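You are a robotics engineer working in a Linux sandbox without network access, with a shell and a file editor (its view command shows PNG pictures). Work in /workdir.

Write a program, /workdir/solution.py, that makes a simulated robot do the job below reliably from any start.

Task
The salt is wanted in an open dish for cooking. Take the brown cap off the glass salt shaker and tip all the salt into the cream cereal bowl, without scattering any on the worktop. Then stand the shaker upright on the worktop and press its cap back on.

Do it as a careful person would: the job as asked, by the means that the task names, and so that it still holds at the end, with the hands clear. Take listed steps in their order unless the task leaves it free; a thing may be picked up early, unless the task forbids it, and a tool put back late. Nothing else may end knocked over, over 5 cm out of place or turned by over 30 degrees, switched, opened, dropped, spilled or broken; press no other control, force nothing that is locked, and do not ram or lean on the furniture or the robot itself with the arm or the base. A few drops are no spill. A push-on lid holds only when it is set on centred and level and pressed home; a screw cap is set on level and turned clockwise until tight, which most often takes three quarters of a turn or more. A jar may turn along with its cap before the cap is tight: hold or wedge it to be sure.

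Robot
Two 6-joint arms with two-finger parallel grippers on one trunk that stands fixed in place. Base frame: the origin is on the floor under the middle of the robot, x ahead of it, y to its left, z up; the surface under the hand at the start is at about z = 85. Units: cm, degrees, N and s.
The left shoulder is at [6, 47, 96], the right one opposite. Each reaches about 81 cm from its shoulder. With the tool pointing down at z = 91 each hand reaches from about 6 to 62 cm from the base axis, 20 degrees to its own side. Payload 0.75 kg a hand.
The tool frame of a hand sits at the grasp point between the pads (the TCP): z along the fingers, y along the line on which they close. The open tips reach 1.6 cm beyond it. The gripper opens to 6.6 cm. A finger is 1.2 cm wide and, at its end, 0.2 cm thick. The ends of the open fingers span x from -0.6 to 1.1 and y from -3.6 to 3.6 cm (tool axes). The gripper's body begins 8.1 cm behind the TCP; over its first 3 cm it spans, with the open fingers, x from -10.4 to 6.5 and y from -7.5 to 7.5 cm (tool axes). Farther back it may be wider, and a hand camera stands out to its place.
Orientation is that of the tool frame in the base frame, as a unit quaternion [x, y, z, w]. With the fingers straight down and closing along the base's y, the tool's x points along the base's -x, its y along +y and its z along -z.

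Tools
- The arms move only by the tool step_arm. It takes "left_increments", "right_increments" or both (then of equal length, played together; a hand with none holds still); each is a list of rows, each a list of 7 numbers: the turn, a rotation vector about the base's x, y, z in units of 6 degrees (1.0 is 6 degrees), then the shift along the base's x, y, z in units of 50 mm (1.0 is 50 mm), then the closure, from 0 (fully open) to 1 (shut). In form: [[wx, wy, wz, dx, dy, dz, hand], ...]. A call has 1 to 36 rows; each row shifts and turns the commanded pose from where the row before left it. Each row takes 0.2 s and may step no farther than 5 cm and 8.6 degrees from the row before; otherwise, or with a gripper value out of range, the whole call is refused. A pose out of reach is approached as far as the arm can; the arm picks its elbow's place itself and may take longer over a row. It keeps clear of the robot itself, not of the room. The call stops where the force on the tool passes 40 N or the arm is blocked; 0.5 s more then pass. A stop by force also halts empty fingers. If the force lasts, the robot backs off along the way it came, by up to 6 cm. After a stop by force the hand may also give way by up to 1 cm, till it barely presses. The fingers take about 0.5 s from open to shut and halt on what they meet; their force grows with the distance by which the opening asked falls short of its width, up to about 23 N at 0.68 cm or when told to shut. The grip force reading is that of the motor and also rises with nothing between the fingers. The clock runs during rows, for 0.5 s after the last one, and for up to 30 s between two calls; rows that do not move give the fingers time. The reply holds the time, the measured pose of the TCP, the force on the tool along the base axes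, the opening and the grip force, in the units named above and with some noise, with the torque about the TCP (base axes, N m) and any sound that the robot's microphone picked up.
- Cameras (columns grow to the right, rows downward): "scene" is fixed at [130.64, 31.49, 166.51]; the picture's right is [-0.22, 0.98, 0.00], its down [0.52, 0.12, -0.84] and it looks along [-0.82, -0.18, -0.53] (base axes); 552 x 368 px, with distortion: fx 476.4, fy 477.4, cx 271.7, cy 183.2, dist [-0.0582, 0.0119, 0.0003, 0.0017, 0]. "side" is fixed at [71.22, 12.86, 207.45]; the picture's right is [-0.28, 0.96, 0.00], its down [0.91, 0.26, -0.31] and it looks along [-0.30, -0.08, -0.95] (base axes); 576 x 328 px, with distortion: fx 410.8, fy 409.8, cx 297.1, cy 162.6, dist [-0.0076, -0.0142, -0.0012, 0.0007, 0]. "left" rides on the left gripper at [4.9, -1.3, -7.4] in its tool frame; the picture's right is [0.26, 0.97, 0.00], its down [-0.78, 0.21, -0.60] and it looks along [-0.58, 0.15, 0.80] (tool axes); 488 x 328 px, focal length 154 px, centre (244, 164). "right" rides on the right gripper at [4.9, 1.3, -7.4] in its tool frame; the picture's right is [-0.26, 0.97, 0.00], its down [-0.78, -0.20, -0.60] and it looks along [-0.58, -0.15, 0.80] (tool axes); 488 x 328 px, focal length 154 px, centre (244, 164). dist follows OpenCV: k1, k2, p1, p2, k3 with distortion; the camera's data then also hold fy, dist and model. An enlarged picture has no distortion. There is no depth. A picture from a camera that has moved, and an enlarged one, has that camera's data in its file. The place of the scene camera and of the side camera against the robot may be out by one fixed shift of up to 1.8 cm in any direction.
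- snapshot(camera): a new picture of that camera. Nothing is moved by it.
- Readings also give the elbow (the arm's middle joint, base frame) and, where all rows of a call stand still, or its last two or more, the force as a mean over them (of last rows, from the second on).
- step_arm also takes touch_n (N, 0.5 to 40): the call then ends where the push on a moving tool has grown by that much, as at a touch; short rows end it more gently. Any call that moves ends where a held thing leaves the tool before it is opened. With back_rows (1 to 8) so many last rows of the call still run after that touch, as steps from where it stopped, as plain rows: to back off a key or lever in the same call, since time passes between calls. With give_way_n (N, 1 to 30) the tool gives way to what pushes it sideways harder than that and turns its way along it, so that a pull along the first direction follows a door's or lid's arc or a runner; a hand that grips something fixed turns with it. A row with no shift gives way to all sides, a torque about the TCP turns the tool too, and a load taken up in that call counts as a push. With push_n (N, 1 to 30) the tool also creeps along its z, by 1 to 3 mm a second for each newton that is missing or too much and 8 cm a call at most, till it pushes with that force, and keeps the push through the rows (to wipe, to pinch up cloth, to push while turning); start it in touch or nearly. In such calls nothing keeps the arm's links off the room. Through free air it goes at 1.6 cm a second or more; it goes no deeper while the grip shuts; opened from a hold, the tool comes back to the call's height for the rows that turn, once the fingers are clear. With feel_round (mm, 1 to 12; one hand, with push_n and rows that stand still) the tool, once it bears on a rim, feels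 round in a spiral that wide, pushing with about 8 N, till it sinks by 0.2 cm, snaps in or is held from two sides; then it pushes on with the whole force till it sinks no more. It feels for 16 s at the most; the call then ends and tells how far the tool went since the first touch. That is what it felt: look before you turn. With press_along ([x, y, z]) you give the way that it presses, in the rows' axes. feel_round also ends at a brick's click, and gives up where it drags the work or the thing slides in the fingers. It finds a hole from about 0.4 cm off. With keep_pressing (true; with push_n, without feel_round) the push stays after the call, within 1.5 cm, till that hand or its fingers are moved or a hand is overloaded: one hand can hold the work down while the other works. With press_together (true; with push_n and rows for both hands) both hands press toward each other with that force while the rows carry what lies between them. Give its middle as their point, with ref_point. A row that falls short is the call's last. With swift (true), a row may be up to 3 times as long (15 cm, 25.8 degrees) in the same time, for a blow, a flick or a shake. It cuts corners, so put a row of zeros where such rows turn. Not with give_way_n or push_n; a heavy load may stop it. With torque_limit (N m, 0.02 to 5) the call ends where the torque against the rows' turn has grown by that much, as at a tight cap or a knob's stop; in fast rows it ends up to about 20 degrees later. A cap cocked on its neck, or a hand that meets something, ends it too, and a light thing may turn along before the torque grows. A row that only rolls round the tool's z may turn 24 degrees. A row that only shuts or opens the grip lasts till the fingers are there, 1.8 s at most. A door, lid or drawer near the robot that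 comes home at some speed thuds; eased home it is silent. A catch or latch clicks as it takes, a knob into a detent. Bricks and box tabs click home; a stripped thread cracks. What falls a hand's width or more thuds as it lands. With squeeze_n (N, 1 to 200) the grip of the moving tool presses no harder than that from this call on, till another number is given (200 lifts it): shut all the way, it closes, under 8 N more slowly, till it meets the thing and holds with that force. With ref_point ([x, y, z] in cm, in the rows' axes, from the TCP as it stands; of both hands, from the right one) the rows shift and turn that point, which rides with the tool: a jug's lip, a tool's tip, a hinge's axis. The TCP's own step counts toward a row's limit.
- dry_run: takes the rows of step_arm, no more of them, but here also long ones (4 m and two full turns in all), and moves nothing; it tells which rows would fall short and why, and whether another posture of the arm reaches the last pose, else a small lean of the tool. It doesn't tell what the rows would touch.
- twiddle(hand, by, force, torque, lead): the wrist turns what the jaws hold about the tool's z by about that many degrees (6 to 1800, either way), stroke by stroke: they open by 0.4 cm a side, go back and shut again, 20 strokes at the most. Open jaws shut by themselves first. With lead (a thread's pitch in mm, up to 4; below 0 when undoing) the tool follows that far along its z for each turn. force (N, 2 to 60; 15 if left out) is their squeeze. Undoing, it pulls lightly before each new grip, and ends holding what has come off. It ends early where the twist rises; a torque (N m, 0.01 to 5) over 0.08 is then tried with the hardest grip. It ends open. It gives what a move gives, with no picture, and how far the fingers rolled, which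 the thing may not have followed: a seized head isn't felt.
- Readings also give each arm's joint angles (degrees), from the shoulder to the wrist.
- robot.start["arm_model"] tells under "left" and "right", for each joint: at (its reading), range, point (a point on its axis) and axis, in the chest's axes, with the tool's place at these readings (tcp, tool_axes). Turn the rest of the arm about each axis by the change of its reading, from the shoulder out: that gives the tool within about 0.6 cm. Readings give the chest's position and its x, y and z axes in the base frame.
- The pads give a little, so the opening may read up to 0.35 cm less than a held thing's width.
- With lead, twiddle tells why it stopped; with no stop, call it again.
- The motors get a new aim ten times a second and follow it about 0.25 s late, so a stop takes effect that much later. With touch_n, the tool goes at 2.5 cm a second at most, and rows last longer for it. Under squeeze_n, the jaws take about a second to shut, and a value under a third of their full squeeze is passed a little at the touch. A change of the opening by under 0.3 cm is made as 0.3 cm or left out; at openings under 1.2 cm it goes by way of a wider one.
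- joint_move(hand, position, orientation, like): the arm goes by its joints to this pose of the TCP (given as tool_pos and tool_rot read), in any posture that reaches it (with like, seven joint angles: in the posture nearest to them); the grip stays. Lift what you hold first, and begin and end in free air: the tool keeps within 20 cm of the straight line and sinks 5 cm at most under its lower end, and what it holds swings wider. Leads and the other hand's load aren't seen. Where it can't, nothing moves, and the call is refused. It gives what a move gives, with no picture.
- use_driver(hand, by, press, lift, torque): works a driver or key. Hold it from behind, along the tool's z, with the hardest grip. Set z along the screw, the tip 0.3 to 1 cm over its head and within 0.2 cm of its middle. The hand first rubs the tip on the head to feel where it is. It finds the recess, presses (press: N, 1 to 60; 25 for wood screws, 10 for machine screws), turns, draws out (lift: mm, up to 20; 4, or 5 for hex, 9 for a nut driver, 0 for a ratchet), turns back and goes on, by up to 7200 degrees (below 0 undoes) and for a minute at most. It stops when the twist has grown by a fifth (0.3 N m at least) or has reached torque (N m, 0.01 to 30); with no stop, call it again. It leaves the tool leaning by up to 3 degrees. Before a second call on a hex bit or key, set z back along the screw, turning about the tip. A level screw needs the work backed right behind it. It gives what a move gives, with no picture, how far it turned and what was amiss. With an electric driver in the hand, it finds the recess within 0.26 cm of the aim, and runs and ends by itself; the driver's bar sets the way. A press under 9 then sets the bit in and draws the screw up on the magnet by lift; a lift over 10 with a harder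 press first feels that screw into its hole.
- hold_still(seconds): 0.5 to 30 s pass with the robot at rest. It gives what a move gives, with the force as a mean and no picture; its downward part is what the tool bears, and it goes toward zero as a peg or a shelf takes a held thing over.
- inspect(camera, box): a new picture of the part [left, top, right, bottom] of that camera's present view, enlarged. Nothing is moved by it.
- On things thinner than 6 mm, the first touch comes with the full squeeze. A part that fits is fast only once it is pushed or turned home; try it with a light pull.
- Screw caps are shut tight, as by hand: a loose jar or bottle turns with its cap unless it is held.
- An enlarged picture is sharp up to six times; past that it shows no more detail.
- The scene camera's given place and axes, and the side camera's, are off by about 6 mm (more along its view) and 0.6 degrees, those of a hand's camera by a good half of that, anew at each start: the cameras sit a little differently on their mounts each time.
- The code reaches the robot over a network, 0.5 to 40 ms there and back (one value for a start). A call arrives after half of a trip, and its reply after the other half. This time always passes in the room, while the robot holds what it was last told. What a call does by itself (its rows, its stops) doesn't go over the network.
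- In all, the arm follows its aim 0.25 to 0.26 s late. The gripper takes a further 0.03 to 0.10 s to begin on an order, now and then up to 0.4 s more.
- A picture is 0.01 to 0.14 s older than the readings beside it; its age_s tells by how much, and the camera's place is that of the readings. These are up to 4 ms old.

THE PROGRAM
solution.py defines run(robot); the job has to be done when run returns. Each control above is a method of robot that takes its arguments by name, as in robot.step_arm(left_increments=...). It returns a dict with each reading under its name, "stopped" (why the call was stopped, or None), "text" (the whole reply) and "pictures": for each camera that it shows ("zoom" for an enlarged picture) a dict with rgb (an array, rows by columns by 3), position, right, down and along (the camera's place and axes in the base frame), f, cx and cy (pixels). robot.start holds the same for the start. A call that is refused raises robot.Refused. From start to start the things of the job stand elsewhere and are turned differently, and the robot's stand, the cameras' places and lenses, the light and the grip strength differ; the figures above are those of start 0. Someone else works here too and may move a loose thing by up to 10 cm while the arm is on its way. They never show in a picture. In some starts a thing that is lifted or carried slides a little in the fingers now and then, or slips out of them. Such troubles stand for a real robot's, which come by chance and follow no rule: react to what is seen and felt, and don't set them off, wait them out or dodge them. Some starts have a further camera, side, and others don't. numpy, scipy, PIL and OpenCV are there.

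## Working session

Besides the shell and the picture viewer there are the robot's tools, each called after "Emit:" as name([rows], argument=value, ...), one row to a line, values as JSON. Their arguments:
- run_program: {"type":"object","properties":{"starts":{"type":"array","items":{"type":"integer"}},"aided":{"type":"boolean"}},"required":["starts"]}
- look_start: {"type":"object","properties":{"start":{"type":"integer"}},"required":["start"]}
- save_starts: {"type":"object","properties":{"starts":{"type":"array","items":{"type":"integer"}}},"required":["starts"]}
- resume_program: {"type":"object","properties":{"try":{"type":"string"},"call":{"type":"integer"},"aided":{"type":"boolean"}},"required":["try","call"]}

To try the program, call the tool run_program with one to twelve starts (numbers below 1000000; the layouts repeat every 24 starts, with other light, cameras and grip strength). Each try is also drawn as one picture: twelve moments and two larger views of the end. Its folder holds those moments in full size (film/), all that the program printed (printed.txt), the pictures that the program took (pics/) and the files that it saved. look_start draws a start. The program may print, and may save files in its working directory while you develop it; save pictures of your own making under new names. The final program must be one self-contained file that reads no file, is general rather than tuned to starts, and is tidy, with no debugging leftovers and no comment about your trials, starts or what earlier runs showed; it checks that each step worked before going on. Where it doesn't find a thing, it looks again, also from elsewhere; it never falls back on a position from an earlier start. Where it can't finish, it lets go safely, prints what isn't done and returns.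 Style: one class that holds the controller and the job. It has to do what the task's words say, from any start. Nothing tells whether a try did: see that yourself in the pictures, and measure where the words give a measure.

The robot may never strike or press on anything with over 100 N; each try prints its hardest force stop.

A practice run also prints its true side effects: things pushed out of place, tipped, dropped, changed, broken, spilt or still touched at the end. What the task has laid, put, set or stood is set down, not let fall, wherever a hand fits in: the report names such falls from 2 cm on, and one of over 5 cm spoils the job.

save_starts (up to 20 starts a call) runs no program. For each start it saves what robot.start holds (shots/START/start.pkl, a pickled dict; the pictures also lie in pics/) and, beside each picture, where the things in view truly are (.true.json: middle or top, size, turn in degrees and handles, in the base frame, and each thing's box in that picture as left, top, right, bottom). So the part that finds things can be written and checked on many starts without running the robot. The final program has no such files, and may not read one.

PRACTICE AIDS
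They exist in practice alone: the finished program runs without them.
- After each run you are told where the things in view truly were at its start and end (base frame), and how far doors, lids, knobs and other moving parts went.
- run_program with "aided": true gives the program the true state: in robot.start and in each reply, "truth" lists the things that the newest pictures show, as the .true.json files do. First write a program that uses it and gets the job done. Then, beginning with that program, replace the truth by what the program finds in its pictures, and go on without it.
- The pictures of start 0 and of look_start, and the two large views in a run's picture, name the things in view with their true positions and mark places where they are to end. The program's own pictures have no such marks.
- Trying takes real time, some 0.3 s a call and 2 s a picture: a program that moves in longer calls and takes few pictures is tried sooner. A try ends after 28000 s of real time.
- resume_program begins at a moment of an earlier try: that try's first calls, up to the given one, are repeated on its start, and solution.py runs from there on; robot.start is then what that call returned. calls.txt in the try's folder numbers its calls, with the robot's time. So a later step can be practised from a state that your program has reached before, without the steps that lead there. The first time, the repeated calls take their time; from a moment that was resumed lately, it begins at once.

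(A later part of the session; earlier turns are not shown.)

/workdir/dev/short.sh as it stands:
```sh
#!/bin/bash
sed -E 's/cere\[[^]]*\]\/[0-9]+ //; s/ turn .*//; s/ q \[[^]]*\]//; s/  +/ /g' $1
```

Emit:
run_program(starts=[2,3,13,14,15,16,18,19,20,21,22,23], aided=true)

```text
start 2: the program ran to its end; ended at 735 s after 707 calls; force stops 1, the hardest at 40 N; side effects: none; picture: runs/027_start2/film.png
truly, at the start (base frame, cm): salt shaker middle [46.0, 15.9, 90.2], turned -16.0 degrees; cereal bowl middle [40.7, -16.2, 88.4], turned -29.0 degrees; middle worktop top [60.0, -1.0, 85.0], turned -90.0 degrees; lid middle [46.0, 15.9, 96.0], turned -16.0 degrees; dish rack middle [61.8, -49.9, 97.4], turned -90.0 degrees; drip tray middle [61.1, -53.5, 88.4], turned -90.0 degrees; right plus key middle [39.0, 45.6, 85.7], slid to -0.0 (shut 0.0, open 0.2)
truly, at the end (base frame, cm): salt shaker middle [42.2, 12.5, 90.2], turned -17.0 degrees; cereal bowl middle [41.0, -16.8, 88.4], turned -51.0 degrees; middle worktop top [60.0, -1.0, 85.0], turned -90.0 degrees; right plus key middle [39.0, 45.6, 85.7], slid to -0.0 (shut 0.0, open 0.2); right minus key middle [39.0, 49.8, 85.7], slid to -0.0 (shut 0.0, open 0.2); right ring button middle [39.0, 54.0, 85.7], slid to -0.0 (shut 0.0, open 0.2); lid middle [44.0, -16.4, 88.3], turned 112.0 degrees
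truly, parts that move: right plus key slides from 0 (shut) to 2 (open) mm: -0 at the start, -0 to -0 on the way, -0 at the end; right minus key slides from 0 (shut) to 2 (open) mm: -0 at the start, -0 to -0 on the way, -0 at the end; right ring button slides from 0 (shut) to 2 (open) mm: -0 at the start, -0 to -0 on the way, -0 at the end; grill control flap turns from 0 (shut) to 42 (open) degrees: -0 at the start, -0 to -0 on the way, -0 at the end; cutlery drawer slides from 0 (shut) to 400 (open) mm: 0 at the start, 0 to 0 on the way, 0 at the end
Setback: the left camera does not show the shaker
Setback: the left camera does not show the shaker
HOOK A 0 0.73
HOOK B 0 0.7
HOOK A 1 0.89
ERR the shaker is no longer where it was seen
HOOK A 0 -1.08
ERR the shaker is no longer where it was seen
ERR there is no room for both hands at the shaker
ERR there is no room for both hands at the shaker
Setback: the shaker is no longer where it was seen
Setback: the shaker is no longer where it was seen
Setback: the shaker is no longer where it was seen
Setback: the left hand is held up
Setback: the cap has caught on the rim
Setback: there is no room for both hands at the shaker
Setback: there is no room for both hands at the shaker
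Setback: there is no room for both hands at the shaker
Setback: there is no room for both hands at the shaker
Setback: there is no room for both hands at the shaker
Setback: the left hand is held up
Setback: there is no room for both hands at the shaker
Setback: stopped in row 1 (left hand): the force on the tool passed its limit at 40 N (the readings are from after the stop); the commanded pose is now the measured one
Not done: the cap is not pressed back on the shaker.

start 3: the program ran to its end; ended at 347 s after 429 calls; force stops 0; side effects: none; picture: runs/027_start3/film.png
truly, at the start (base frame, cm): salt shaker middle [46.9, 12.8, 90.2], turned 76.0 degrees; cereal bowl middle [39.0, -9.1, 88.4], turned 107.0 degrees; middle worktop top [60.0, -1.0, 85.0], turned -90.0 degrees; lid middle [46.9, 12.8, 96.0], turned 76.0 degrees
truly, at the end (base frame, cm): salt shaker middle [46.2, 10.7, 90.2], turned 72.0 degrees; cereal bowl middle [39.0, -9.1, 88.4], turned 107.0 degrees; middle worktop top [60.0, -1.0, 85.0], turned -90.0 degrees; right plus key middle [39.0, 45.6, 85.7], slid to -0.0 (shut 0.0, open 0.2); lid middle [46.2, 10.7, 96.0], turned 58.0 degrees
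truly, parts that move: right plus key slides from 0 (shut) to 2 (open) mm: -0 at the start, -0 to -0 on the way, -0 at the end; right minus key slides from 0 (shut) to 2 (open) mm: -0 at the start, -0 to -0 on the way, -0 at the end; right ring button slides from 0 (shut) to 2 (open) mm: -0 at the start, -0 to -0 on the way, -0 at the end; cutlery drawer slides from 0 (shut) to 400 (open) mm: 0 at the start, 0 to 0 on the way, 0 at the end; grill control flap turns from 0 (shut) to 42 (open) degrees: -0 at the start, -0 to -0 on the way, -0 at the end
Setback: the shaker is no longer where it was seen
HOOK A 0 0.95
HOOK B 0 0.76
HOOK A 1 0.86
HOOK B 1 0.76
HOOK A 0 0.7
HOOK B 0 0.76
HOOK A 1 0.9
HOOK B 1 0.86

start 13: the program ran to its end; ended at 340 s after 259 calls; force stops 0; side effects: none; picture: runs/027_start13/film.png
truly, at the start (base frame, cm): salt shaker middle [54.1, 4.1, 90.2], turned -37.0 degrees; cereal bowl middle [45.5, -12.5, 88.4], turned -21.0 degrees; middle worktop top [60.0, -1.0, 85.0], turned -90.0 degrees; lid middle [54.1, 4.1, 96.0], turned -37.0 degrees
truly, at the end (base frame, cm): salt shaker middle [54.1, 4.1, 90.2], turned -37.0 degrees; cereal bowl middle [45.5, -12.5, 88.4], turned -21.0 degrees; middle worktop top [60.0, -1.0, 85.0], turned -90.0 degrees; right plus key middle [39.0, 45.6, 85.7], slid to -0.0 (shut 0.0, open 0.2); right minus key middle [39.0, 49.8, 85.7], slid to -0.0 (shut 0.0, open 0.2); right ring button middle [39.0, 54.0, 85.7], slid to -0.0 (shut 0.0, open 0.2)
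truly, parts that move: right plus key slides from 0 (shut) to 2 (open) mm: -0 at the start, -0 to -0 on the way, -0 at the end; right minus key slides from 0 (shut) to 2 (open) mm: -0 at the start, -0 to -0 on the way, -0 at the end; right ring button slides from 0 (shut) to 2 (open) mm: -0 at the start, -0 to -0 on the way, -0 at the end; cutlery drawer slides from 0 (shut) to 400 (open) mm: 0 at the start, 0 to 0 on the way, 0 at the end; grill control flap turns from 0 (shut) to 42 (open) degrees: -0 at the start, -0 to -0 on the way, -0 at the end
Setback: the shaker is no longer where it was seen
Setback: the shaker is no longer where it was seen
Setback: the shaker is no longer where it was seen
Setback: the shaker is no longer where it was seen
Setback: the shaker is no longer where it was seen
Setback: the shaker is no longer where it was seen
Setback: the shaker is no longer where it was seen
Setback: the shaker is no longer where it was seen
Setback: the shaker is no longer where it was seen
Setback: the shaker is no longer where it was seen
Setback: the shaker is no longer where it was seen
Setback: the shaker is no longer where it was seen
Not done: the salt is not in the bowl.

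start 14: the program ran to its end; ended at 299 s after 369 calls; force stops 0; side effects: none; picture: runs/027_start14/film.png
truly, at the start (base frame, cm): salt shaker middle [36.1, 20.5, 90.2], turned 134.0 degrees; cereal bowl middle [48.0, -5.8, 88.4], turned 128.0 degrees; middle worktop top [60.0, 9.0, 85.0], turned -90.0 degrees; lid middle [36.1, 20.5, 96.0], turned 134.0 degrees; dish rack middle [61.8, -39.9, 97.4], turned -90.0 degrees; drip tray middle [61.1, -43.5, 88.4], turned -90.0 degrees
truly, at the end (base frame, cm): salt shaker middle [35.8, 20.2, 90.2], turned 132.0 degrees; cereal bowl middle [48.0, -5.8, 88.4], turned 128.0 degrees; middle worktop top [60.0, 9.0, 85.0], turned -90.0 degrees; lid middle [35.8, 20.2, 96.0], turned 121.0 degrees; right plus key middle [39.0, 55.6, 85.7], slid to -0.0 (shut 0.0, open 0.2); right minus key middle [39.0, 59.8, 85.7], slid to -0.0 (shut 0.0, open 0.2); right ring button middle [39.0, 64.0, 85.7], slid to -0.0 (shut 0.0, open 0.2)
truly, parts that move: right plus key slides from 0 (shut) to 2 (open) mm: -0 at the start, -0 to -0 on the way, -0 at the end; right minus key slides from 0 (shut) to 2 (open) mm: -0 at the start, -0 to -0 on the way, -0 at the end; right ring button slides from 0 (shut) to 2 (open) mm: -0 at the start, -0 to -0 on the way, -0 at the end; cutlery drawer slides from 0 (shut) to 400 (open) mm: 0 at the start, 0 to 0 on the way, 0 at the end; grill control flap turns from 0 (shut) to 42 (open) degrees: -0 at the start, -0 to -0 on the way, -0 at the end
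HOOK A 0 0.86
HOOK B 0 0.78
HOOK A 1 0.76
HOOK B 1 0.72
HOOK A 0 0.81
HOOK B 0 0.74
HOOK A 1 0.72
HOOK B 1 0.77

start 15: the program ran to its end; ended at 305 s after 409 calls; force stops 0; side effects: none; picture: runs/027_start15/film.png
truly, at the start (base frame, cm): salt shaker middle [44.0, -1.3, 90.2], turned 150.0 degrees; cereal bowl middle [64.1, -26.4, 88.4], turned -48.0 degrees; middle worktop top [60.0, -11.0, 85.0], turned -90.0 degrees; lid middle [44.0, -1.3, 96.0], turned 150.0 degrees; right ring button middle [39.0, 44.0, 85.7], slid to -0.0 (shut 0.0, open 0.2); right minus key middle [39.0, 39.8, 85.7], slid to -0.0 (shut 0.0, open 0.2); right plus key middle [39.0, 35.6, 85.7], slid to -0.0 (shut 0.0, open 0.2); left plus key middle [39.0, 67.6, 85.7], slid to -0.0 (shut 0.0, open 0.2); left minus key middle [39.0, 71.8, 85.7], slid to -0.0 (shut 0.0, open 0.2); left ring button middle [39.0, 76.0, 85.7], slid to -0.0 (shut 0.0, open 0.2)
truly, at the end (base frame, cm): salt shaker middle [42.7, -1.0, 90.2], turned 160.0 degrees; cereal bowl middle [64.1, -26.4, 88.4], turned -48.0 degrees; middle worktop top [60.0, -11.0, 85.0], turned -90.0 degrees; right ring button middle [39.0, 44.0, 85.7], slid to -0.0 (shut 0.0, open 0.2); right minus key middle [39.0, 39.8, 85.7], slid to -0.0 (shut 0.0, open 0.2); right plus key middle [39.0, 35.6, 85.7], slid to -0.0 (shut 0.0, open 0.2); lid middle [42.7, -1.0, 96.0], turned 166.0 degrees; left plus key middle [39.0, 67.6, 85.7], slid to -0.0 (shut 0.0, open 0.2); left minus key middle [39.0, 71.8, 85.7], slid to -0.0 (shut 0.0, open 0.2)
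truly, parts that move: right ring button slides from 0 (shut) to 2 (open) mm: -0 at the start, -0 to -0 on the way, -0 at the end; right minus key slides from 0 (shut) to 2 (open) mm: -0 at the start, -0 to -0 on the way, -0 at the end; right plus key slides from 0 (shut) to 2 (open) mm: -0 at the start, -0 to -0 on the way, -0 at the end; left plus key slides from 0 (shut) to 2 (open) mm: -0 at the start, -0 to -0 on the way, -0 at the end; left minus key slides from 0 (shut) to 2 (open) mm: -0 at the start, -0 to -0 on the way, -0 at the end; left ring button slides from 0 (shut) to 2 (open) mm: -0 at the start, -0 to -0 on the way, -0 at the end; cutlery drawer slides from 0 (shut) to 400 (open) mm: 0 at the start, 0 to 0 on the way, 0 at the end; grill control flap turns from 0 (shut) to 42 (open) degrees: -0 at the start, -0 to -0 on the way, -0 at the end
HOOK A 0 1.02
HOOK B 0 0.77
HOOK A 1 0.82
HOOK B 1 0.69
HOOK A 0 0.57
HOOK B 0 1.05
HOOK A 1 0.84
HOOK B 1 0.8
Setback: the shaker is no longer where it was seen

start 16: the program ran to its end; ended at 301 s after 382 calls; force stops 0; side effects: none; picture: runs/027_start16/film.png
truly, at the start (base frame, cm): salt shaker middle [49.3, 10.8, 90.2], turned -102.0 degrees; cereal bowl middle [56.2, -13.5, 88.4], turned 28.0 degrees; middle worktop top [60.0, -1.0, 85.0], turned -90.0 degrees; lid middle [49.3, 10.8, 96.0], turned -102.0 degrees
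truly, at the end (base frame, cm): salt shaker middle [48.5, 11.2, 90.2], turned -99.0 degrees; cereal bowl middle [56.2, -13.5, 88.4], turned 28.0 degrees; middle worktop top [60.0, -1.0, 85.0], turned -90.0 degrees; right plus key middle [39.0, 45.6, 85.7], slid to -0.0 (shut 0.0, open 0.2); right minus key middle [39.0, 49.8, 85.7], slid to -0.0 (shut 0.0, open 0.2); right ring button middle [39.0, 54.0, 85.7], slid to -0.0 (shut 0.0, open 0.2); lid middle [48.5, 11.2, 96.0], turned -122.0 degrees
truly, parts that move: right plus key slides from 0 (shut) to 2 (open) mm: -0 at the start, -0 to -0 on the way, -0 at the end; right minus key slides from 0 (shut) to 2 (open) mm: -0 at the start, -0 to -0 on the way, -0 at the end; right ring button slides from 0 (shut) to 2 (open) mm: -0 at the start, -0 to -0 on the way, -0 at the end; cutlery drawer slides from 0 (shut) to 400 (open) mm: 0 at the start, 0 to 0 on the way, 0 at the end; grill control flap turns from 0 (shut) to 42 (open) degrees: -0 at the start, -0 to -0 on the way, -0 at the end
HOOK A 0 0.03
HOOK B 0 0.79
HOOK A 1 0.83
HOOK B 1 0.83
HOOK A 0 0.67
HOOK B 0 0.77
HOOK A 1 0.84
HOOK B 1 0.8

start 18: the program ran to its end; ended at 332 s after 435 calls; force stops 0; side effects: none; picture: runs/027_start18/film.png
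truly, at the start (base frame, cm): salt shaker middle [66.3, 9.9, 90.2], turned 109.0 degrees; cereal bowl middle [43.7, -9.6, 88.4], turned 66.0 degrees; middle worktop top [65.0, 4.0, 85.0], turned -90.0 degrees; dish rack middle [66.8, -44.9, 97.4], turned -90.0 degrees; lid middle [66.3, 9.9, 96.0], turned 109.0 degrees
truly, at the end (base frame, cm): salt shaker middle [41.1, 11.4, 90.2], turned 117.0 degrees; cereal bowl middle [43.7, -9.6, 88.4], turned 66.0 degrees; middle worktop top [65.0, 4.0, 85.0], turned -90.0 degrees; right minus key middle [44.0, 54.8, 85.7], slid to -0.0 (shut 0.0, open 0.2); right ring button middle [44.0, 59.0, 85.7], slid to -0.0 (shut 0.0, open 0.2); lid middle [41.1, 11.4, 96.0], turned 92.0 degrees
truly, parts that move: right plus key slides from 0 (shut) to 2 (open) mm: -0 at the start, -0 to -0 on the way, -0 at the end; right minus key slides from 0 (shut) to 2 (open) mm: -0 at the start, -0 to -0 on the way, -0 at the end; right ring button slides from 0 (shut) to 2 (open) mm: -0 at the start, -0 to -0 on the way, -0 at the end; cutlery drawer slides from 0 (shut) to 400 (open) mm: 0 at the start, 0 to 0 on the way, 0 at the end
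HOOK A 0 0.84
HOOK B 0 0.88
HOOK A 1 0.86
HOOK B 1 0.74
HOOK A 0 -0.09
HOOK B 0 0.69
HOOK A 1 0.93
HOOK B 1 0.76

start 19: the program ran to its end; ended at 326 s after 407 calls; force stops 0; side effects: none; picture: runs/027_start19/film.png
truly, at the start (base frame, cm): salt shaker middle [48.2, -2.0, 90.2], turned -83.0 degrees; cereal bowl middle [60.9, -16.9, 88.4], turned 96.0 degrees; middle worktop top [60.0, -11.0, 85.0], turned -90.0 degrees; right ring button middle [39.0, 44.0, 85.7], slid to -0.0 (shut 0.0, open 0.2); right minus key middle [39.0, 39.8, 85.7], slid to -0.0 (shut 0.0, open 0.2); lid middle [48.2, -2.0, 96.0], turned -83.0 degrees; right plus key middle [39.0, 35.6, 85.7], slid to -0.0 (shut 0.0, open 0.2); left plus key middle [39.0, 67.6, 85.7], slid to -0.0 (shut 0.0, open 0.2); left minus key middle [39.0, 71.8, 85.7], slid to -0.0 (shut 0.0, open 0.2)
truly, at the end (base frame, cm): salt shaker middle [48.5, -1.3, 90.2], turned -78.0 degrees; cereal bowl middle [60.9, -16.9, 88.4], turned 96.0 degrees; middle worktop top [60.0, -11.0, 85.0], turned -90.0 degrees; right ring button middle [39.0, 44.0, 85.7], slid to -0.0 (shut 0.0, open 0.2); right minus key middle [39.0, 39.8, 85.7], slid to -0.0 (shut 0.0, open 0.2); lid middle [48.5, -1.3, 96.0], turned -68.0 degrees
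truly, parts that move: right ring button slides from 0 (shut) to 2 (open) mm: -0 at the start, -0 to -0 on the way, -0 at the end; right minus key slides from 0 (shut) to 2 (open) mm: -0 at the start, -0 to -0 on the way, -0 at the end; right plus key slides from 0 (shut) to 2 (open) mm: -0 at the start, -0 to -0 on the way, -0 at the end; left plus key slides from 0 (shut) to 2 (open) mm: -0 at the start, -0 to -0 on the way, -0 at the end; left minus key slides from 0 (shut) to 2 (open) mm: -0 at the start, -0 to -0 on the way, -0 at the end; cutlery drawer slides from 0 (shut) to 400 (open) mm: 0 at the start, 0 to 0 on the way, 0 at the end; grill control flap turns from 0 (shut) to 42 (open) degrees: -0 at the start, -0 to -0 on the way, -0 at the end
HOOK A 0 0.83
HOOK B 0 0.82
HOOK A 1 0.81
HOOK B 1 0.73
HOOK A 0 -0.35
HOOK B 0 0.83
HOOK A 1 0.82
HOOK B 1 0.68
Setback: the cap has caught on the rim

start 20: the program ran to its end; ended at 756 s after 811 calls; force stops 1, the hardest at 40 N; side effects: none; picture: runs/027_start20/film.png
truly, at the start (base frame, cm): salt shaker middle [45.3, -2.2, 90.2], turned -99.0 degrees; cereal bowl middle [41.2, -30.9, 88.4], turned -173.0 degrees; middle worktop top [65.0, -16.0, 85.0], turned -90.0 degrees; lid middle [45.3, -2.2, 96.0], turned -99.0 degrees; right ring button middle [44.0, 39.0, 85.7], slid to -0.0 (shut 0.0, open 0.2); right minus key middle [44.0, 34.8, 85.7], slid to -0.0 (shut 0.0, open 0.2); left plus key middle [44.0, 62.6, 85.7], slid to -0.0 (shut 0.0, open 0.2); right plus key middle [44.0, 30.6, 85.7], slid to -0.0 (shut 0.0, open 0.2); left minus key middle [44.0, 66.8, 85.7], slid to -0.0 (shut 0.0, open 0.2); left ring button middle [44.0, 71.0, 85.7], slid to -0.0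 (shut 0.0, open 0.2)
truly, at the end (base frame, cm): salt shaker middle [46.3, -4.2, 90.2], turned -91.0 degrees; cereal bowl middle [41.2, -30.9, 88.4], turned -173.0 degrees; middle worktop top [65.0, -16.0, 85.0], turned -90.0 degrees; right ring button middle [44.0, 39.0, 85.7], slid to -0.0 (shut 0.0, open 0.2); right minus key middle [44.0, 34.8, 85.7], slid to -0.0 (shut 0.0, open 0.2); lid middle [46.3, -4.2, 96.0], turned -126.0 degrees; right plus key middle [44.0, 30.6, 85.7], slid to -0.0 (shut 0.0, open 0.2); left plus key middle [44.0, 62.6, 85.7], slid to -0.0 (shut 0.0, open 0.2); left minus key middle [44.0, 66.8, 85.7], slid to -0.0 (shut 0.0, open 0.2); left ring button middle [44.0, 71.0, 85.7], slid to -0.0 (shut 0.0, open 0.2)
truly, parts that move: right ring button slides from 0 (shut) to 2 (open) mm: -0 at the start, -0 to -0 on the way, -0 at the end; right minus key slides from 0 (shut) to 2 (open) mm: -0 at the start, -0 to -0 on the way, -0 at the end; left plus key slides from 0 (shut) to 2 (open) mm: -0 at the start, -0 to -0 on the way, -0 at the end; right plus key slides from 0 (shut) to 2 (open) mm: -0 at the start, -0 to -0 on the way, -0 at the end; left minus key slides from 0 (shut) to 2 (open) mm: -0 at the start, -0 to -0 on the way, -0 at the end; left ring button slides from 0 (shut) to 2 (open) mm: -0 at the start, -0 to -0 on the way, -0 at the end; grill control flap turns from 0 (shut) to 42 (open) degrees: -0 at the start, -0 to -0 on the way, -0 at the end; cutlery drawer slides from 0 (shut) to 400 (open) mm: 0 at the start, 0 to 0 on the way, 0 at the end
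HOOK A 0 0.78
HOOK B 0 0.66
HOOK A 1 0.71
HOOK B 1 0.66
HOOK A 0 0.31
HOOK B 0 0.75
HOOK A 1 0.71
HOOK B 1 0.6
Setback: the cap has caught on the rim
Setback: stopped in row 2 (left hand): the force on the tool passed its limit at 40 N (the readings are from after the stop); the commanded pose is now the measured one
Setback: the cap has not snapped home
Setback: the cap has not snapped home
Setback: the cap has not snapped home
Setback: the cap has not snapped home
Setback: the cap has not snapped home
Setback: the cap has not snapped home
Setback: the cap has not snapped home
Setback: the cap has not snapped home
Setback: the cap has not snapped home
Setback: the cap has not snapped home
Not done: the cap is not pressed back on the shaker.

start 21: the program ran to its end; ended at 284 s after 368 calls; force stops 0; side effects: none; picture: runs/027_start21/film.png
truly, at the start (base frame, cm): salt shaker middle [33.6, 12.3, 90.2], turned -164.0 degrees; cereal bowl middle [59.3, -13.9, 88.4], turned 167.0 degrees; middle worktop top [60.0, -1.0, 85.0], turned -90.0 degrees; lid middle [33.6, 12.3, 96.0], turned -164.0 degrees
truly, at the end (base frame, cm): salt shaker middle [34.0, 12.1, 90.2], turned -168.0 degrees; cereal bowl middle [59.3, -13.9, 88.4], turned 167.0 degrees; middle worktop top [60.0, -1.0, 85.0], turned -90.0 degrees; lid middle [34.0, 12.1, 96.0], turned -175.0 degrees
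truly, parts that move: right plus key slides from 0 (shut) to 2 (open) mm: -0 at the start, -0 to -0 on the way, -0 at the end; right minus key slides from 0 (shut) to 2 (open) mm: -0 at the start, -0 to -0 on the way, -0 at the end; right ring button slides from 0 (shut) to 2 (open) mm: -0 at the start, -0 to -0 on the way, -0 at the end; hob power button slides from 0 (shut) to 2 (open) mm: -0 at the start, -0 to -0 on the way, -0 at the end; cutlery drawer slides from 0 (shut) to 400 (open) mm: 0 at the start, 0 to 0 on the way, 0 at the end; grill control flap turns from 0 (shut) to 42 (open) degrees: -0 at the start, -0 to -0 on the way, -0 at the end
HOOK A 0 0.75
HOOK B 0 0.68
HOOK A 1 0.75
HOOK B 1 0.75
HOOK A 0 0.62
HOOK B 0 0.81
HOOK A 1 0.76
HOOK B 1 0.7

start 22: the program ran to its end; ended at 571 s after 521 calls; force stops 1, the hardest at 40 N; side effects: salt shaker/cap on the floor; picture: runs/027_start22/film.png
truly, at the start (base frame, cm): salt shaker middle [64.6, 9.1, 90.2], turned -91.0 degrees; cereal bowl middle [54.3, -6.3, 88.4], turned -141.0 degrees; middle worktop top [60.0, -1.0, 85.0], turned -90.0 degrees; lid middle [64.6, 9.1, 96.0], turned -91.0 degrees; right plus key middle [39.0, 45.6, 85.7], slid to -0.0 (shut 0.0, open 0.2)
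truly, at the end (base frame, cm): salt shaker middle [46.2, 12.4, 90.2], turned -100.0 degrees; cereal bowl middle [54.3, -6.3, 88.4], turned -141.0 degrees; middle worktop top [60.0, -1.0, 85.0], turned -90.0 degrees; right plus key middle [39.0, 45.6, 85.7], slid to -0.0 (shut 0.0, open 0.2); right minus key middle [39.0, 49.8, 85.7], slid to -0.0 (shut 0.0, open 0.2); right ring button middle [39.0, 54.0, 85.7], slid to -0.0 (shut 0.0, open 0.2)
truly, parts that move: right plus key slides from 0 (shut) to 2 (open) mm: -0 at the start, -0 to -0 on the way, -0 at the end; right minus key slides from 0 (shut) to 2 (open) mm: -0 at the start, -0 to -0 on the way, -0 at the end; right ring button slides from 0 (shut) to 2 (open) mm: -0 at the start, -0 to -0 on the way, -0 at the end; cutlery drawer slides from 0 (shut) to 400 (open) mm: 0 at the start, 0 to 0 on the way, 0 at the end; grill control flap turns from 0 (shut) to 42 (open) degrees: -0 at the start, -0 to -0 on the way, -0 at the end
Setback: stopped in row 7 (right hand): the held thing left the tool; the commanded pose is now the measured one
HOOK A 0 0.82
HOOK B 0 0.71
HOOK A 1 0.83
HOOK B 1 0.86
HOOK A 0 0.67
ERR the shaker is no longer where it was seen
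ERR the shaker is no longer where it was seen
ERR the left hand is held up
Setback: there is no room for both hands at the shaker
Setback: the left hand is held up
Setback: the left hand is held up
Setback: the left hand is held up
Setback: the left hand is held up
Setback: stopped in row 9 (left hand): the force on the tool passed its limit at 40 N (the readings are from after the stop); the commanded pose is now the measured one
Setback: there is no room for both hands at the shaker
Setback: stopped in row 17 (left hand): the arm was blocked; the commanded pose is now the measured one
Setback: the left hand is held up
Setback: the left hand is held up
Setback: the left hand is held up
Setback: the left hand is held up
Not done: the cap is not pressed back on the shaker.

start 23: the program ran to its end; ended at 327 s after 424 calls; force stops 0; side effects: none; picture: runs/027_start23/film.png
truly, at the start (base frame, cm): salt shaker middle [60.2, 9.9, 90.2], turned -117.0 degrees; cereal bowl middle [42.7, -2.3, 88.4], turned -10.0 degrees; middle worktop top [60.0, 9.0, 85.0], turned -90.0 degrees; lid middle [60.2, 9.9, 96.0], turned -117.0 degrees; dish rack middle [61.8, -39.9, 97.4], turned -90.0 degrees; drip tray middle [61.1, -43.5, 88.4], turned -90.0 degrees
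truly, at the end (base frame, cm): salt shaker middle [40.5, 18.2, 90.2], turned -140.0 degrees; cereal bowl middle [42.7, -2.3, 88.4], turned -10.0 degrees; middle worktop top [60.0, 9.0, 85.0], turned -90.0 degrees; lid middle [40.5, 18.2, 96.0], turned -154.0 degrees; right ring button middle [39.0, 64.0, 85.7], slid to -0.0 (shut 0.0, open 0.2)
truly, parts that move: right plus key slides from 0 (shut) to 2 (open) mm: -0 at the start, -0 to -0 on the way, -0 at the end; right minus key slides from 0 (shut) to 2 (open) mm: -0 at the start, -0 to -0 on the way, -0 at the end; right ring button slides from 0 (shut) to 2 (open) mm: -0 at the start, -0 to -0 on the way, -0 at the end; cutlery drawer slides from 0 (shut) to 400 (open) mm: 0 at the start, 0 to 0 on the way, 0 at the end
HOOK A 0 0.83
HOOK B 0 0.78
HOOK A 1 0.76
HOOK B 1 0.8
HOOK A 0 0.74
HOOK B 0 0.82
HOOK A 1 0.79
HOOK B 1 0.76
```

```bash
cd /workdir; dev/short.sh runs/027_start13/log.txt | head -60 | cut -c1-200
```

```text
 0.0 > hold_shaker
 0.0 > find_things
 0.0 > park left
 0.0 #2 step l n=15 [ 27.89 44.21 117.46] F [10. -3. 12.] w 6.59
 3.8 #3 step l n=1 [ 28.03 43.98 117.08] F [12. 1. 11.] w 6.59
 4.6 > park right
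 4.6 #5 step r n=7 [ 25.07 -26.03 118.39] F [ 9. 12. 15.] w 6.59
 6.6 #6 step r n=1 [ 24.93 -26.03 117.94] F [11. 10. 14.] w 6.59
 7.4 #7 SCAN rim_shape 0.75 [ 45. -12.6] 0.40 [ 72.7 -44.8] 0.37 [ 58.7 -47.3] | salt[54.1, 4.1, 90.2]/0 cere[45.5, -12.5, 88.4]/0
 7.4 #7 SCAN capped_shape 0.63 [53.1 3.3] 0.38 [ 32.4 -45.9] 0.33 [ 33. -36.6] | salt[54.1, 4.1, 90.2]/0 cere[45.5, -12.5, 88.4]/0
 7.4 #8 FIT0 capped_shape [53.17 3.55 96.3 ] [0.4 0.6] d [0.07 0.25 0.3 ] q 0.45 | salt[54.1, 4.1, 90.2]/0 cere[45.5, -12.5, 88.4]/0
 7.4 #9 SCAN rim_shape 0.74 [ 44. -11.9] 0.32 [56.6 37.8] 0.31 [ 47.5 -16.8] | salt[54.1, 4.1, 90.2]/0 cere[45.5, -12.5, 88.4]/0
 7.4 #9 SCAN capped_shape 0.78 [52.2 4.8] 0.33 [ 35.4 -40.2] 0.32 [ 25.8 -21. ] | salt[54.1, 4.1, 90.2]/0 cere[45.5, -12.5, 88.4]/0
 7.4 #10 FIT1 capped_shape [52.28 4.93 95.67] [-0. 0.3] d [ 0.08 0.13 -0.33] q 0.71 | salt[54.1, 4.1, 90.2]/0 cere[45.5, -12.5, 88.4]/0
 7.4 > better_place 1.8
 7.4 = better_place [44. 9.35 96. ]
 7.4 > move_shaker [44. 9.35 96. ]
 7.4 > carry_plan [44. 9.35 96. ]
 7.4 = carry_plan ['left', -78.65342799496108, -84.65342799496108]
 7.4 > sight_shaker left -78.65342799496108
 7.4 #11 step l n=23 [ 51.17 11.55 101.95] F [-17. 9. -3.] w 6.59
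 14.4 #12 step l n=2 [ 51.89 11.27 103.6 ] F [ 1. -0. -9.] w 6.59
 15.4 #13 SCAN capped_shape 0.46 [52.8 6.2] 0.22 [40.8 -0.7] 0.20 [53.7 2.3] | salt[54.1, 4.1, 90.2]/0 lid[54.1, 4.1, 96.0]/0
 15.4 #14 FIT2 capped_shape [53.48 3.7 93.68] [-3.5 -5.1] d [ 0.71 -2.46 -2.32] q 0.64 | salt[54.1, 4.1, 90.2]/0 lid[54.1, 4.1, 96.0]/0
 15.4 #15 SCAN rim_shape 0.75 [ 45. -12.6] 0.40 [48.9 15.7] 0.39 [ 73. -44.8] | salt[54.1, 4.1, 90.2]/0 lid[54.1, 4.1, 96.0]/0
 15.4 #15 SCAN capped_shape 0.62 [53.4 3.6] 0.41 [48.3 27.6] 0.39 [ 32.1 -46.2] | salt[54.1, 4.1, 90.2]/0 lid[54.1, 4.1, 96.0]/0
 15.4 #16 FIT3 capped_shape [53.47 3.98 96.05] [0.3 0.2] d [0.07 0.38 0.05] q 0.62 | salt[54.1, 4.1, 90.2]/0 lid[54.1, 4.1, 96.0]/0
 15.4 #17 SCAN rim_shape 0.75 [ 44. -11.9] 0.44 [46.4 35.3] 0.33 [ 47.5 -16.8] | salt[54.1, 4.1, 90.2]/0 lid[54.1, 4.1, 96.0]/0
 15.4 #17 SCAN capped_shape 0.79 [52.2 4.8] 0.33 [ 27.9 -17.4] 0.32 [ 35.4 -40.2] | salt[54.1, 4.1, 90.2]/0 lid[54.1, 4.1, 96.0]/0
 15.4 #18 FIT4 capped_shape [52.28 4.93 95.67] [-0. 0.2] d [ 0.08 0.13 -0.33] q 0.72 | salt[54.1, 4.1, 90.2]/0 lid[54.1, 4.1, 96.0]/0
 15.4 = sight_shaker (array([53.48, 3.7 , 93.68]), array([-0.06, -0.09, 0.99]))
 15.4 > close_in left -78.65342799496108 (7.5, 12.0, 6.6) [53.48 3.7 93.68] [-0.06 -0.09 0.99]
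 15.4 #19 step l n=5 [ 51.91 11.23 103.86] F [ 4. -1. -6.] w 6.59
 19.2 #20 step l n=8 [51.87 9.43 93.89] F [ 2. -2. 5.] w 6.59
 21.4 #21 step l n=1 [52.36 9.08 93.5 ] F [-15. 6. 3.] w 6.59
 22.1 #23 FIT5 capped_shape [54.59 3.67 93.78] [ 3.1 -2.3] d [ 1.11 -0.03 0.1 ] q 0.25 | salt[54.1, 4.1, 90.2]/0 lid[54.1, 4.1, 96.0]/0
 22.1 ! close_in RuntimeError('the shaker is no longer where it was seen')
 22.1 ! move_shaker RuntimeError('the shaker is no longer where it was seen')
 22.1 ! hold_shaker RuntimeError('the shaker is no longer where it was seen')
 22.1 > recover
 22.1 > let_go left
 22.1 > withdraw left
 22.1 #24 step l n=5 [52.43 9.04 93.44] F [-10. 4. 4.] w 6.01
 24.0 #25 step l n=9 [ 50.7 17.7 106.03] F [-1. -1. -9.] w 6.01
 26.4 > park left
 26.4 #26 step l n=35 [ 28.22 44.07 118.92] F [ 2. 0. -9.] w 6.01
 33.9 #27 step l n=1 [ 27.75 44.07 117.11] F [10. -2. 12.] w 6.01
 34.7 > let_go right
 34.7 > park right
 34.7 > hold_shaker
 34.7 > find_things
 34.7 > park left
 34.7 > park right
 34.7 #28 SCAN rim_shape 0.74 [ 45. -12.6] 0.41 [ 72.7 -44.8] 0.37 [ 58.7 -47.6] | salt[54.1, 4.1, 90.2]/0 cere[45.5, -12.5, 88.4]/0
 34.7 #28 SCAN capped_shape 0.61 [53.1 3.3] 0.38 [ 32.1 -46.2] 0.33 [24.3 -1.5] | salt[54.1, 4.1, 90.2]/0 cere[45.5, -12.5, 88.4]/0
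 34.7 #29 FIT6 capped_shape [53.17 3.58 96.4 ] [1.3 0.7] d [0.07 0.28 0.4 ] q 0.45 | salt[54.1, 4.1, 90.2]/0 cere[45.5, -12.5, 88.4]/0
 34.7 #30 SCAN rim_shape 0.75 [ 44. -11.9] 0.31 [ 47.5 -16.8] 0.30 [56.2 37.8] | salt[54.1, 4.1, 90.2]/0 cere[45.5, -12.5, 88.4]/0
 34.7 #30 SCAN capped_shape 0.78 [52.2 4.8] 0.33 [ 35.4 -39.9] 0.32 [ 28.5 -18.3] | salt[54.1, 4.1, 90.2]/0 cere[45.5, -12.5, 88.4]/0
 34.7 #31 FIT7 capped_shape [52.28 4.93 95.67] [-0. 0.3] d [ 0.08 0.13 -0.33] q 0.71 | salt[54.1, 4.1, 90.2]/0 cere[45.5, -12.5, 88.4]/0
 34.7 > better_place 1.8
```

View /workdir/runs/027_start13/film.png

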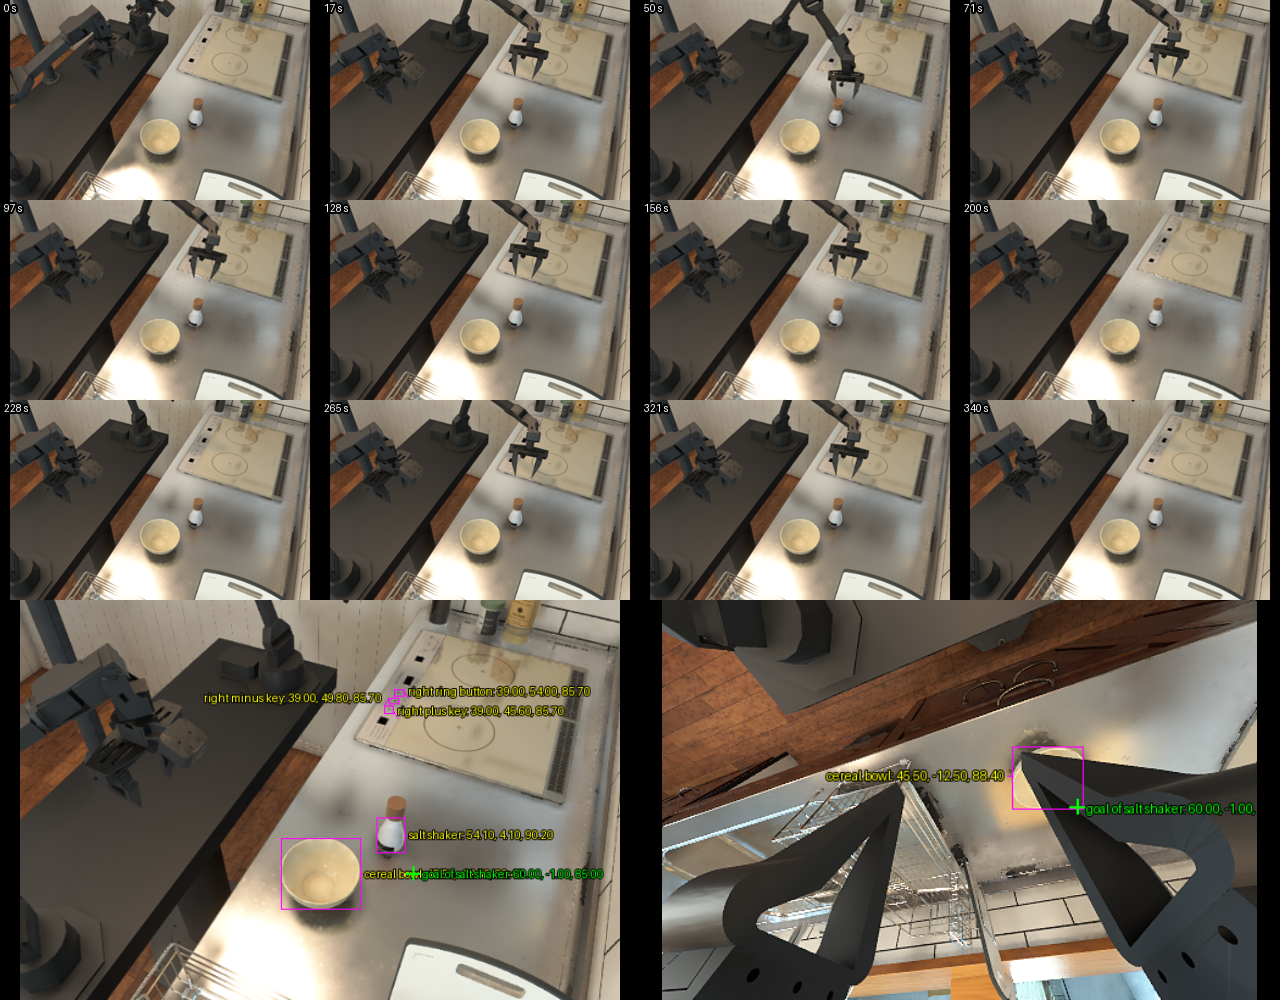

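```bash
cd /workdir; cat dev/fits.py; grep FIT runs/027_start13/log.txt | dev/short.sh | awk '{print $3,$4,$5,$6,$7,$8,$9,$10,$11,$12,$13,$14,$15,$16,$17,$18}' | sed -n 1,40p | cut -c1-110; cd dev; python3 fits.py 027_start13:2,5
```

```text
import sys,pickle; sys.path.insert(0,'dev')
import main; from main import *
def draw(f,out=None):
    c,a,q=out or f['out']; im=f['pic']['rgb'].copy(); _,px,_,_=outline(f['pic'],getattr(main,f['shape']),c,a)
    for u,v in px:
        if abs(u)<2000 and abs(v)<2000: cv2.circle(im,(int(u*16),int(v*16)),14,(0,255,0),-1,cv2.LINE_AA,4)
    return im,q
if __name__=='__main__':
    ims=[]
    for a in sys.argv[1:]:
        r,ids=a.split(':'); F=pickle.load(open(f'runs/{r}/fits.pkl','rb'))
        for i in eval('['+ids+']'):
            im,q=draw(F[i]); im=cv2.resize(im,(560,376),interpolation=cv2.INTER_CUBIC); cv2.putText(im,f'{r} {i} q{q:.2f}',(4,16),0,.55,(255,255,0),1); ims.append(im)
    while len(ims)%3: ims.append(0*ims[0])
    cv2.imwrite('dev/t.png',np.vstack([np.hstack(ims[i:i+3]) for i in range(0,len(ims),3)])[...,::-1])
FIT0 capped_shape [53.17 3.55 96.3 ] [0.4 0.6] d [0.07 0.25 0.3 ] q 0.45 |
FIT1 capped_shape [52.28 4.93 95.67] [-0. 0.3] d [ 0.08 0.13 -0.33] q 0.71 | salt[54.1,
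FIT2 capped_shape [53.48 3.7 93.68] [-3.5 -5.1] d [ 0.71 -2.46 -2.32] q 0.64 | salt[54.1,
FIT3 capped_shape [53.47 3.98 96.05] [0.3 0.2] d [0.07 0.38 0.05] q 0.62 | salt[54.1, 4.1,
FIT4 capped_shape [52.28 4.93 95.67] [-0. 0.2] d [ 0.08 0.13 -0.33] q 0.72 | salt[54.1,
FIT5 capped_shape [54.59 3.67 93.78] [ 3.1 -2.3] d [ 1.11 -0.03 0.1 ] q 0.25
FIT6 capped_shape [53.17 3.58 96.4 ] [1.3 0.7] d [0.07 0.28 0.4 ] q 0.45 |
FIT7 capped_shape [52.28 4.93 95.67] [-0. 0.3] d [ 0.08 0.13 -0.33] q 0.71 | salt[54.1,
FIT8 capped_shape [53.48 3.75 93.71] [-3.5 -5.5] d [ 0.72 -2.43 -2.29] q 0.63 | salt[54.1,
FIT9 capped_shape [53.16 3.58 96.39] [1.2 0.6] d [0.06 0.28 0.39] q 0.44 | salt[54.1, 4.1,
FIT10 capped_shape [52.28 4.93 95.67] [-0. 0.2] d [ 0.08 0.13 -0.33] q 0.72 | salt[54.1,
FIT11 capped_shape [54.44 4.07 93.65] [ 3.8 -3.3] d [ 0.96 0.33 -0.07] q 0.23 |
FIT12 capped_shape [53.48 3.99 96.1 ] [0.2 0.1] d [0.08 0.09 0.1 ] q 0.62 |
FIT13 capped_shape [52.28 4.92 95.68] [-0.1 0.3] d [ 0.08 0.12 -0.32] q 0.71 | salt[54.1,
FIT14 capped_shape [53.47 3.75 93.6 ] [-3.5 -5.1] d [ 0.39 -2.24 -2.4 ] q 0.63
FIT15 capped_shape [53.16 3.58 96.37] [1.1 0.6] d [0.06 0.28 0.37] q 0.45 | salt[54.1, 4.1,
FIT16 capped_shape [52.28 4.93 95.67] [-0. 0.2] d [ 0.08 0.13 -0.33] q 0.72 | salt[54.1,
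FIT17 capped_shape [54.41 3.65 93.6 ] [ 2.7 -0.5] d [ 0.94 -0.1 0. ] q
FIT18 capped_shape [53.17 3.59 96.41] [1.5 1. ] d [0.07 0.29 0.41] q 0.45 | salt[54.1,
FIT19 capped_shape [52.28 4.93 95.67] [-0. 0.3] d [ 0.08 0.13 -0.33] q 0.71 | salt[54.1,
FIT20 capped_shape [53.45 3.68 93.68] [-3.4 -5.5] d [ 0.68 -2.51 -2.32] q 0.65 | salt[54.1,
FIT21 capped_shape [53.47 3.99 96.06] [0.2 0.1] d [0.07 0.09 0.06] q 0.62 | salt[54.1, 4.1,
FIT22 capped_shape [52.28 4.93 95.67] [-0. 0.2] d [ 0.08 0.13 -0.33] q 0.72 | salt[54.1,
FIT23 capped_shape [54.55 3.63 93.83] [ 3.5 -2.6] d [ 1.1 -0.05 0.15] q 0.27 |
FIT24 capped_shape [53.48 3.99 96.06] [0.1 0. ] d [0.08 0.09 0.06] q 0.62 | salt[54.1,
FIT25 capped_shape [52.26 5.07 95.52] [0. 0.1] d [ 0.06 -0.03 -0.48] q 0.71 | salt[54.1,
FIT26 capped_shape [53.45 3.76 93.7 ] [-3.3 -5.4] d [ 0.67 -2.23 -2.3 ] q 0.63
FIT27 capped_shape [53.17 3.58 96.43] [1.8 0.3] d [0.07 0.28 0.43] q 0.44 | salt[54.1, 4.1,
FIT28 capped_shape [52.28 4.93 95.67] [-0. 0.2] d [ 0.08 0.13 -0.33] q 0.72 | salt[54.1,
FIT29 capped_shape [54.49 3.97 93.71] [ 3.8 -1.5] d [1.04 0.21 0.01] q 0.25 | salt[54.1,
FIT30 capped_shape [53.16 3.56 96.31] [0.5 0.5] d [0.06 0.26 0.31] q 0.47 | salt[54.1, 4.1,
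FIT31 capped_shape [52.26 5.07 95.52] [0. 0.1] d [ 0.06 -0.03 -0.48] q 0.71 | salt[54.1,
FIT32 capped_shape [53.46 3.73 93.67] [-3.6 -4.9] d [ 0.7 -2.43 -2.33] q 0.61 | salt[54.1,
FIT33 capped_shape [53.48 3.99 96.08] [0.2 0.2] d [0.08 0.09 0.08] q 0.62 | salt[54.1, 4.1,
FIT34 capped_shape [52.28 4.93 95.67] [-0. 0.2] d [ 0.08 0.13 -0.33] q 0.72 | salt[54.1,
FIT35 capped_shape [54.49 3.84 93.65] [ 3.6 -2.2] d [ 1.03 0.12 -0.02] q 0.22 |
FIT36 capped_shape [53.15 3.57 96.29] [1.1 0.7] d [0.05 0.27 0.29] q 0.44 | salt[54.1, 4.1,
FIT37 capped_shape [52.28 4.93 95.67] [-0. 0.3] d [ 0.08 0.13 -0.33] q 0.71 | salt[54.1,
FIT38 capped_shape [53.48 3.72 93.69] [-3.3 -5.5] d [ 0.72 -2.15 -2.31] q 0.64 | salt[54.1,
FIT39 capped_shape [53.48 3.99 96.09] [0.3 0.2] d [0.08 0.09 0.09] q 0.63 | salt[54.1, 4.1,Traceback (most recent call last):
  File "/workdir/dev/fits.py", line 11, in <module>
    r,ids=a.split(':'); F=pickle.load(open(f'runs/{r}/fits.pkl','rb'))
                                      ~~~~^^^^^^^^^^^^^^^^^^^^^^^^^^^
FileNotFoundError: [Errno 2] No such file or directory: 'runs/027_start13/fits.pkl'
```

View /workdir/dev/t.png

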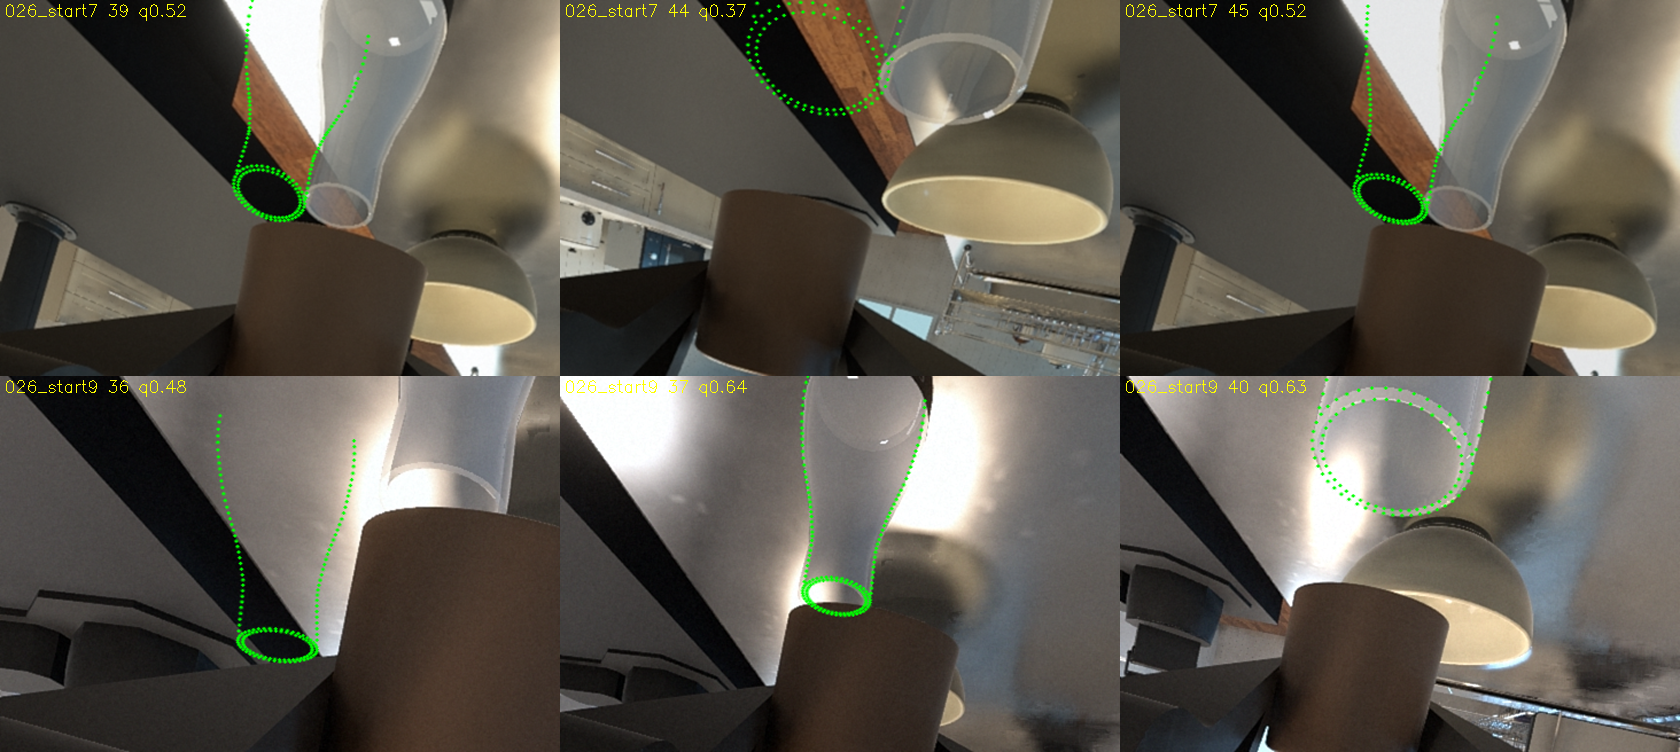

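```bash
cd /workdir; python3 dev/fits.py 027_start13:2,5,11
```

```text
(no output)
```

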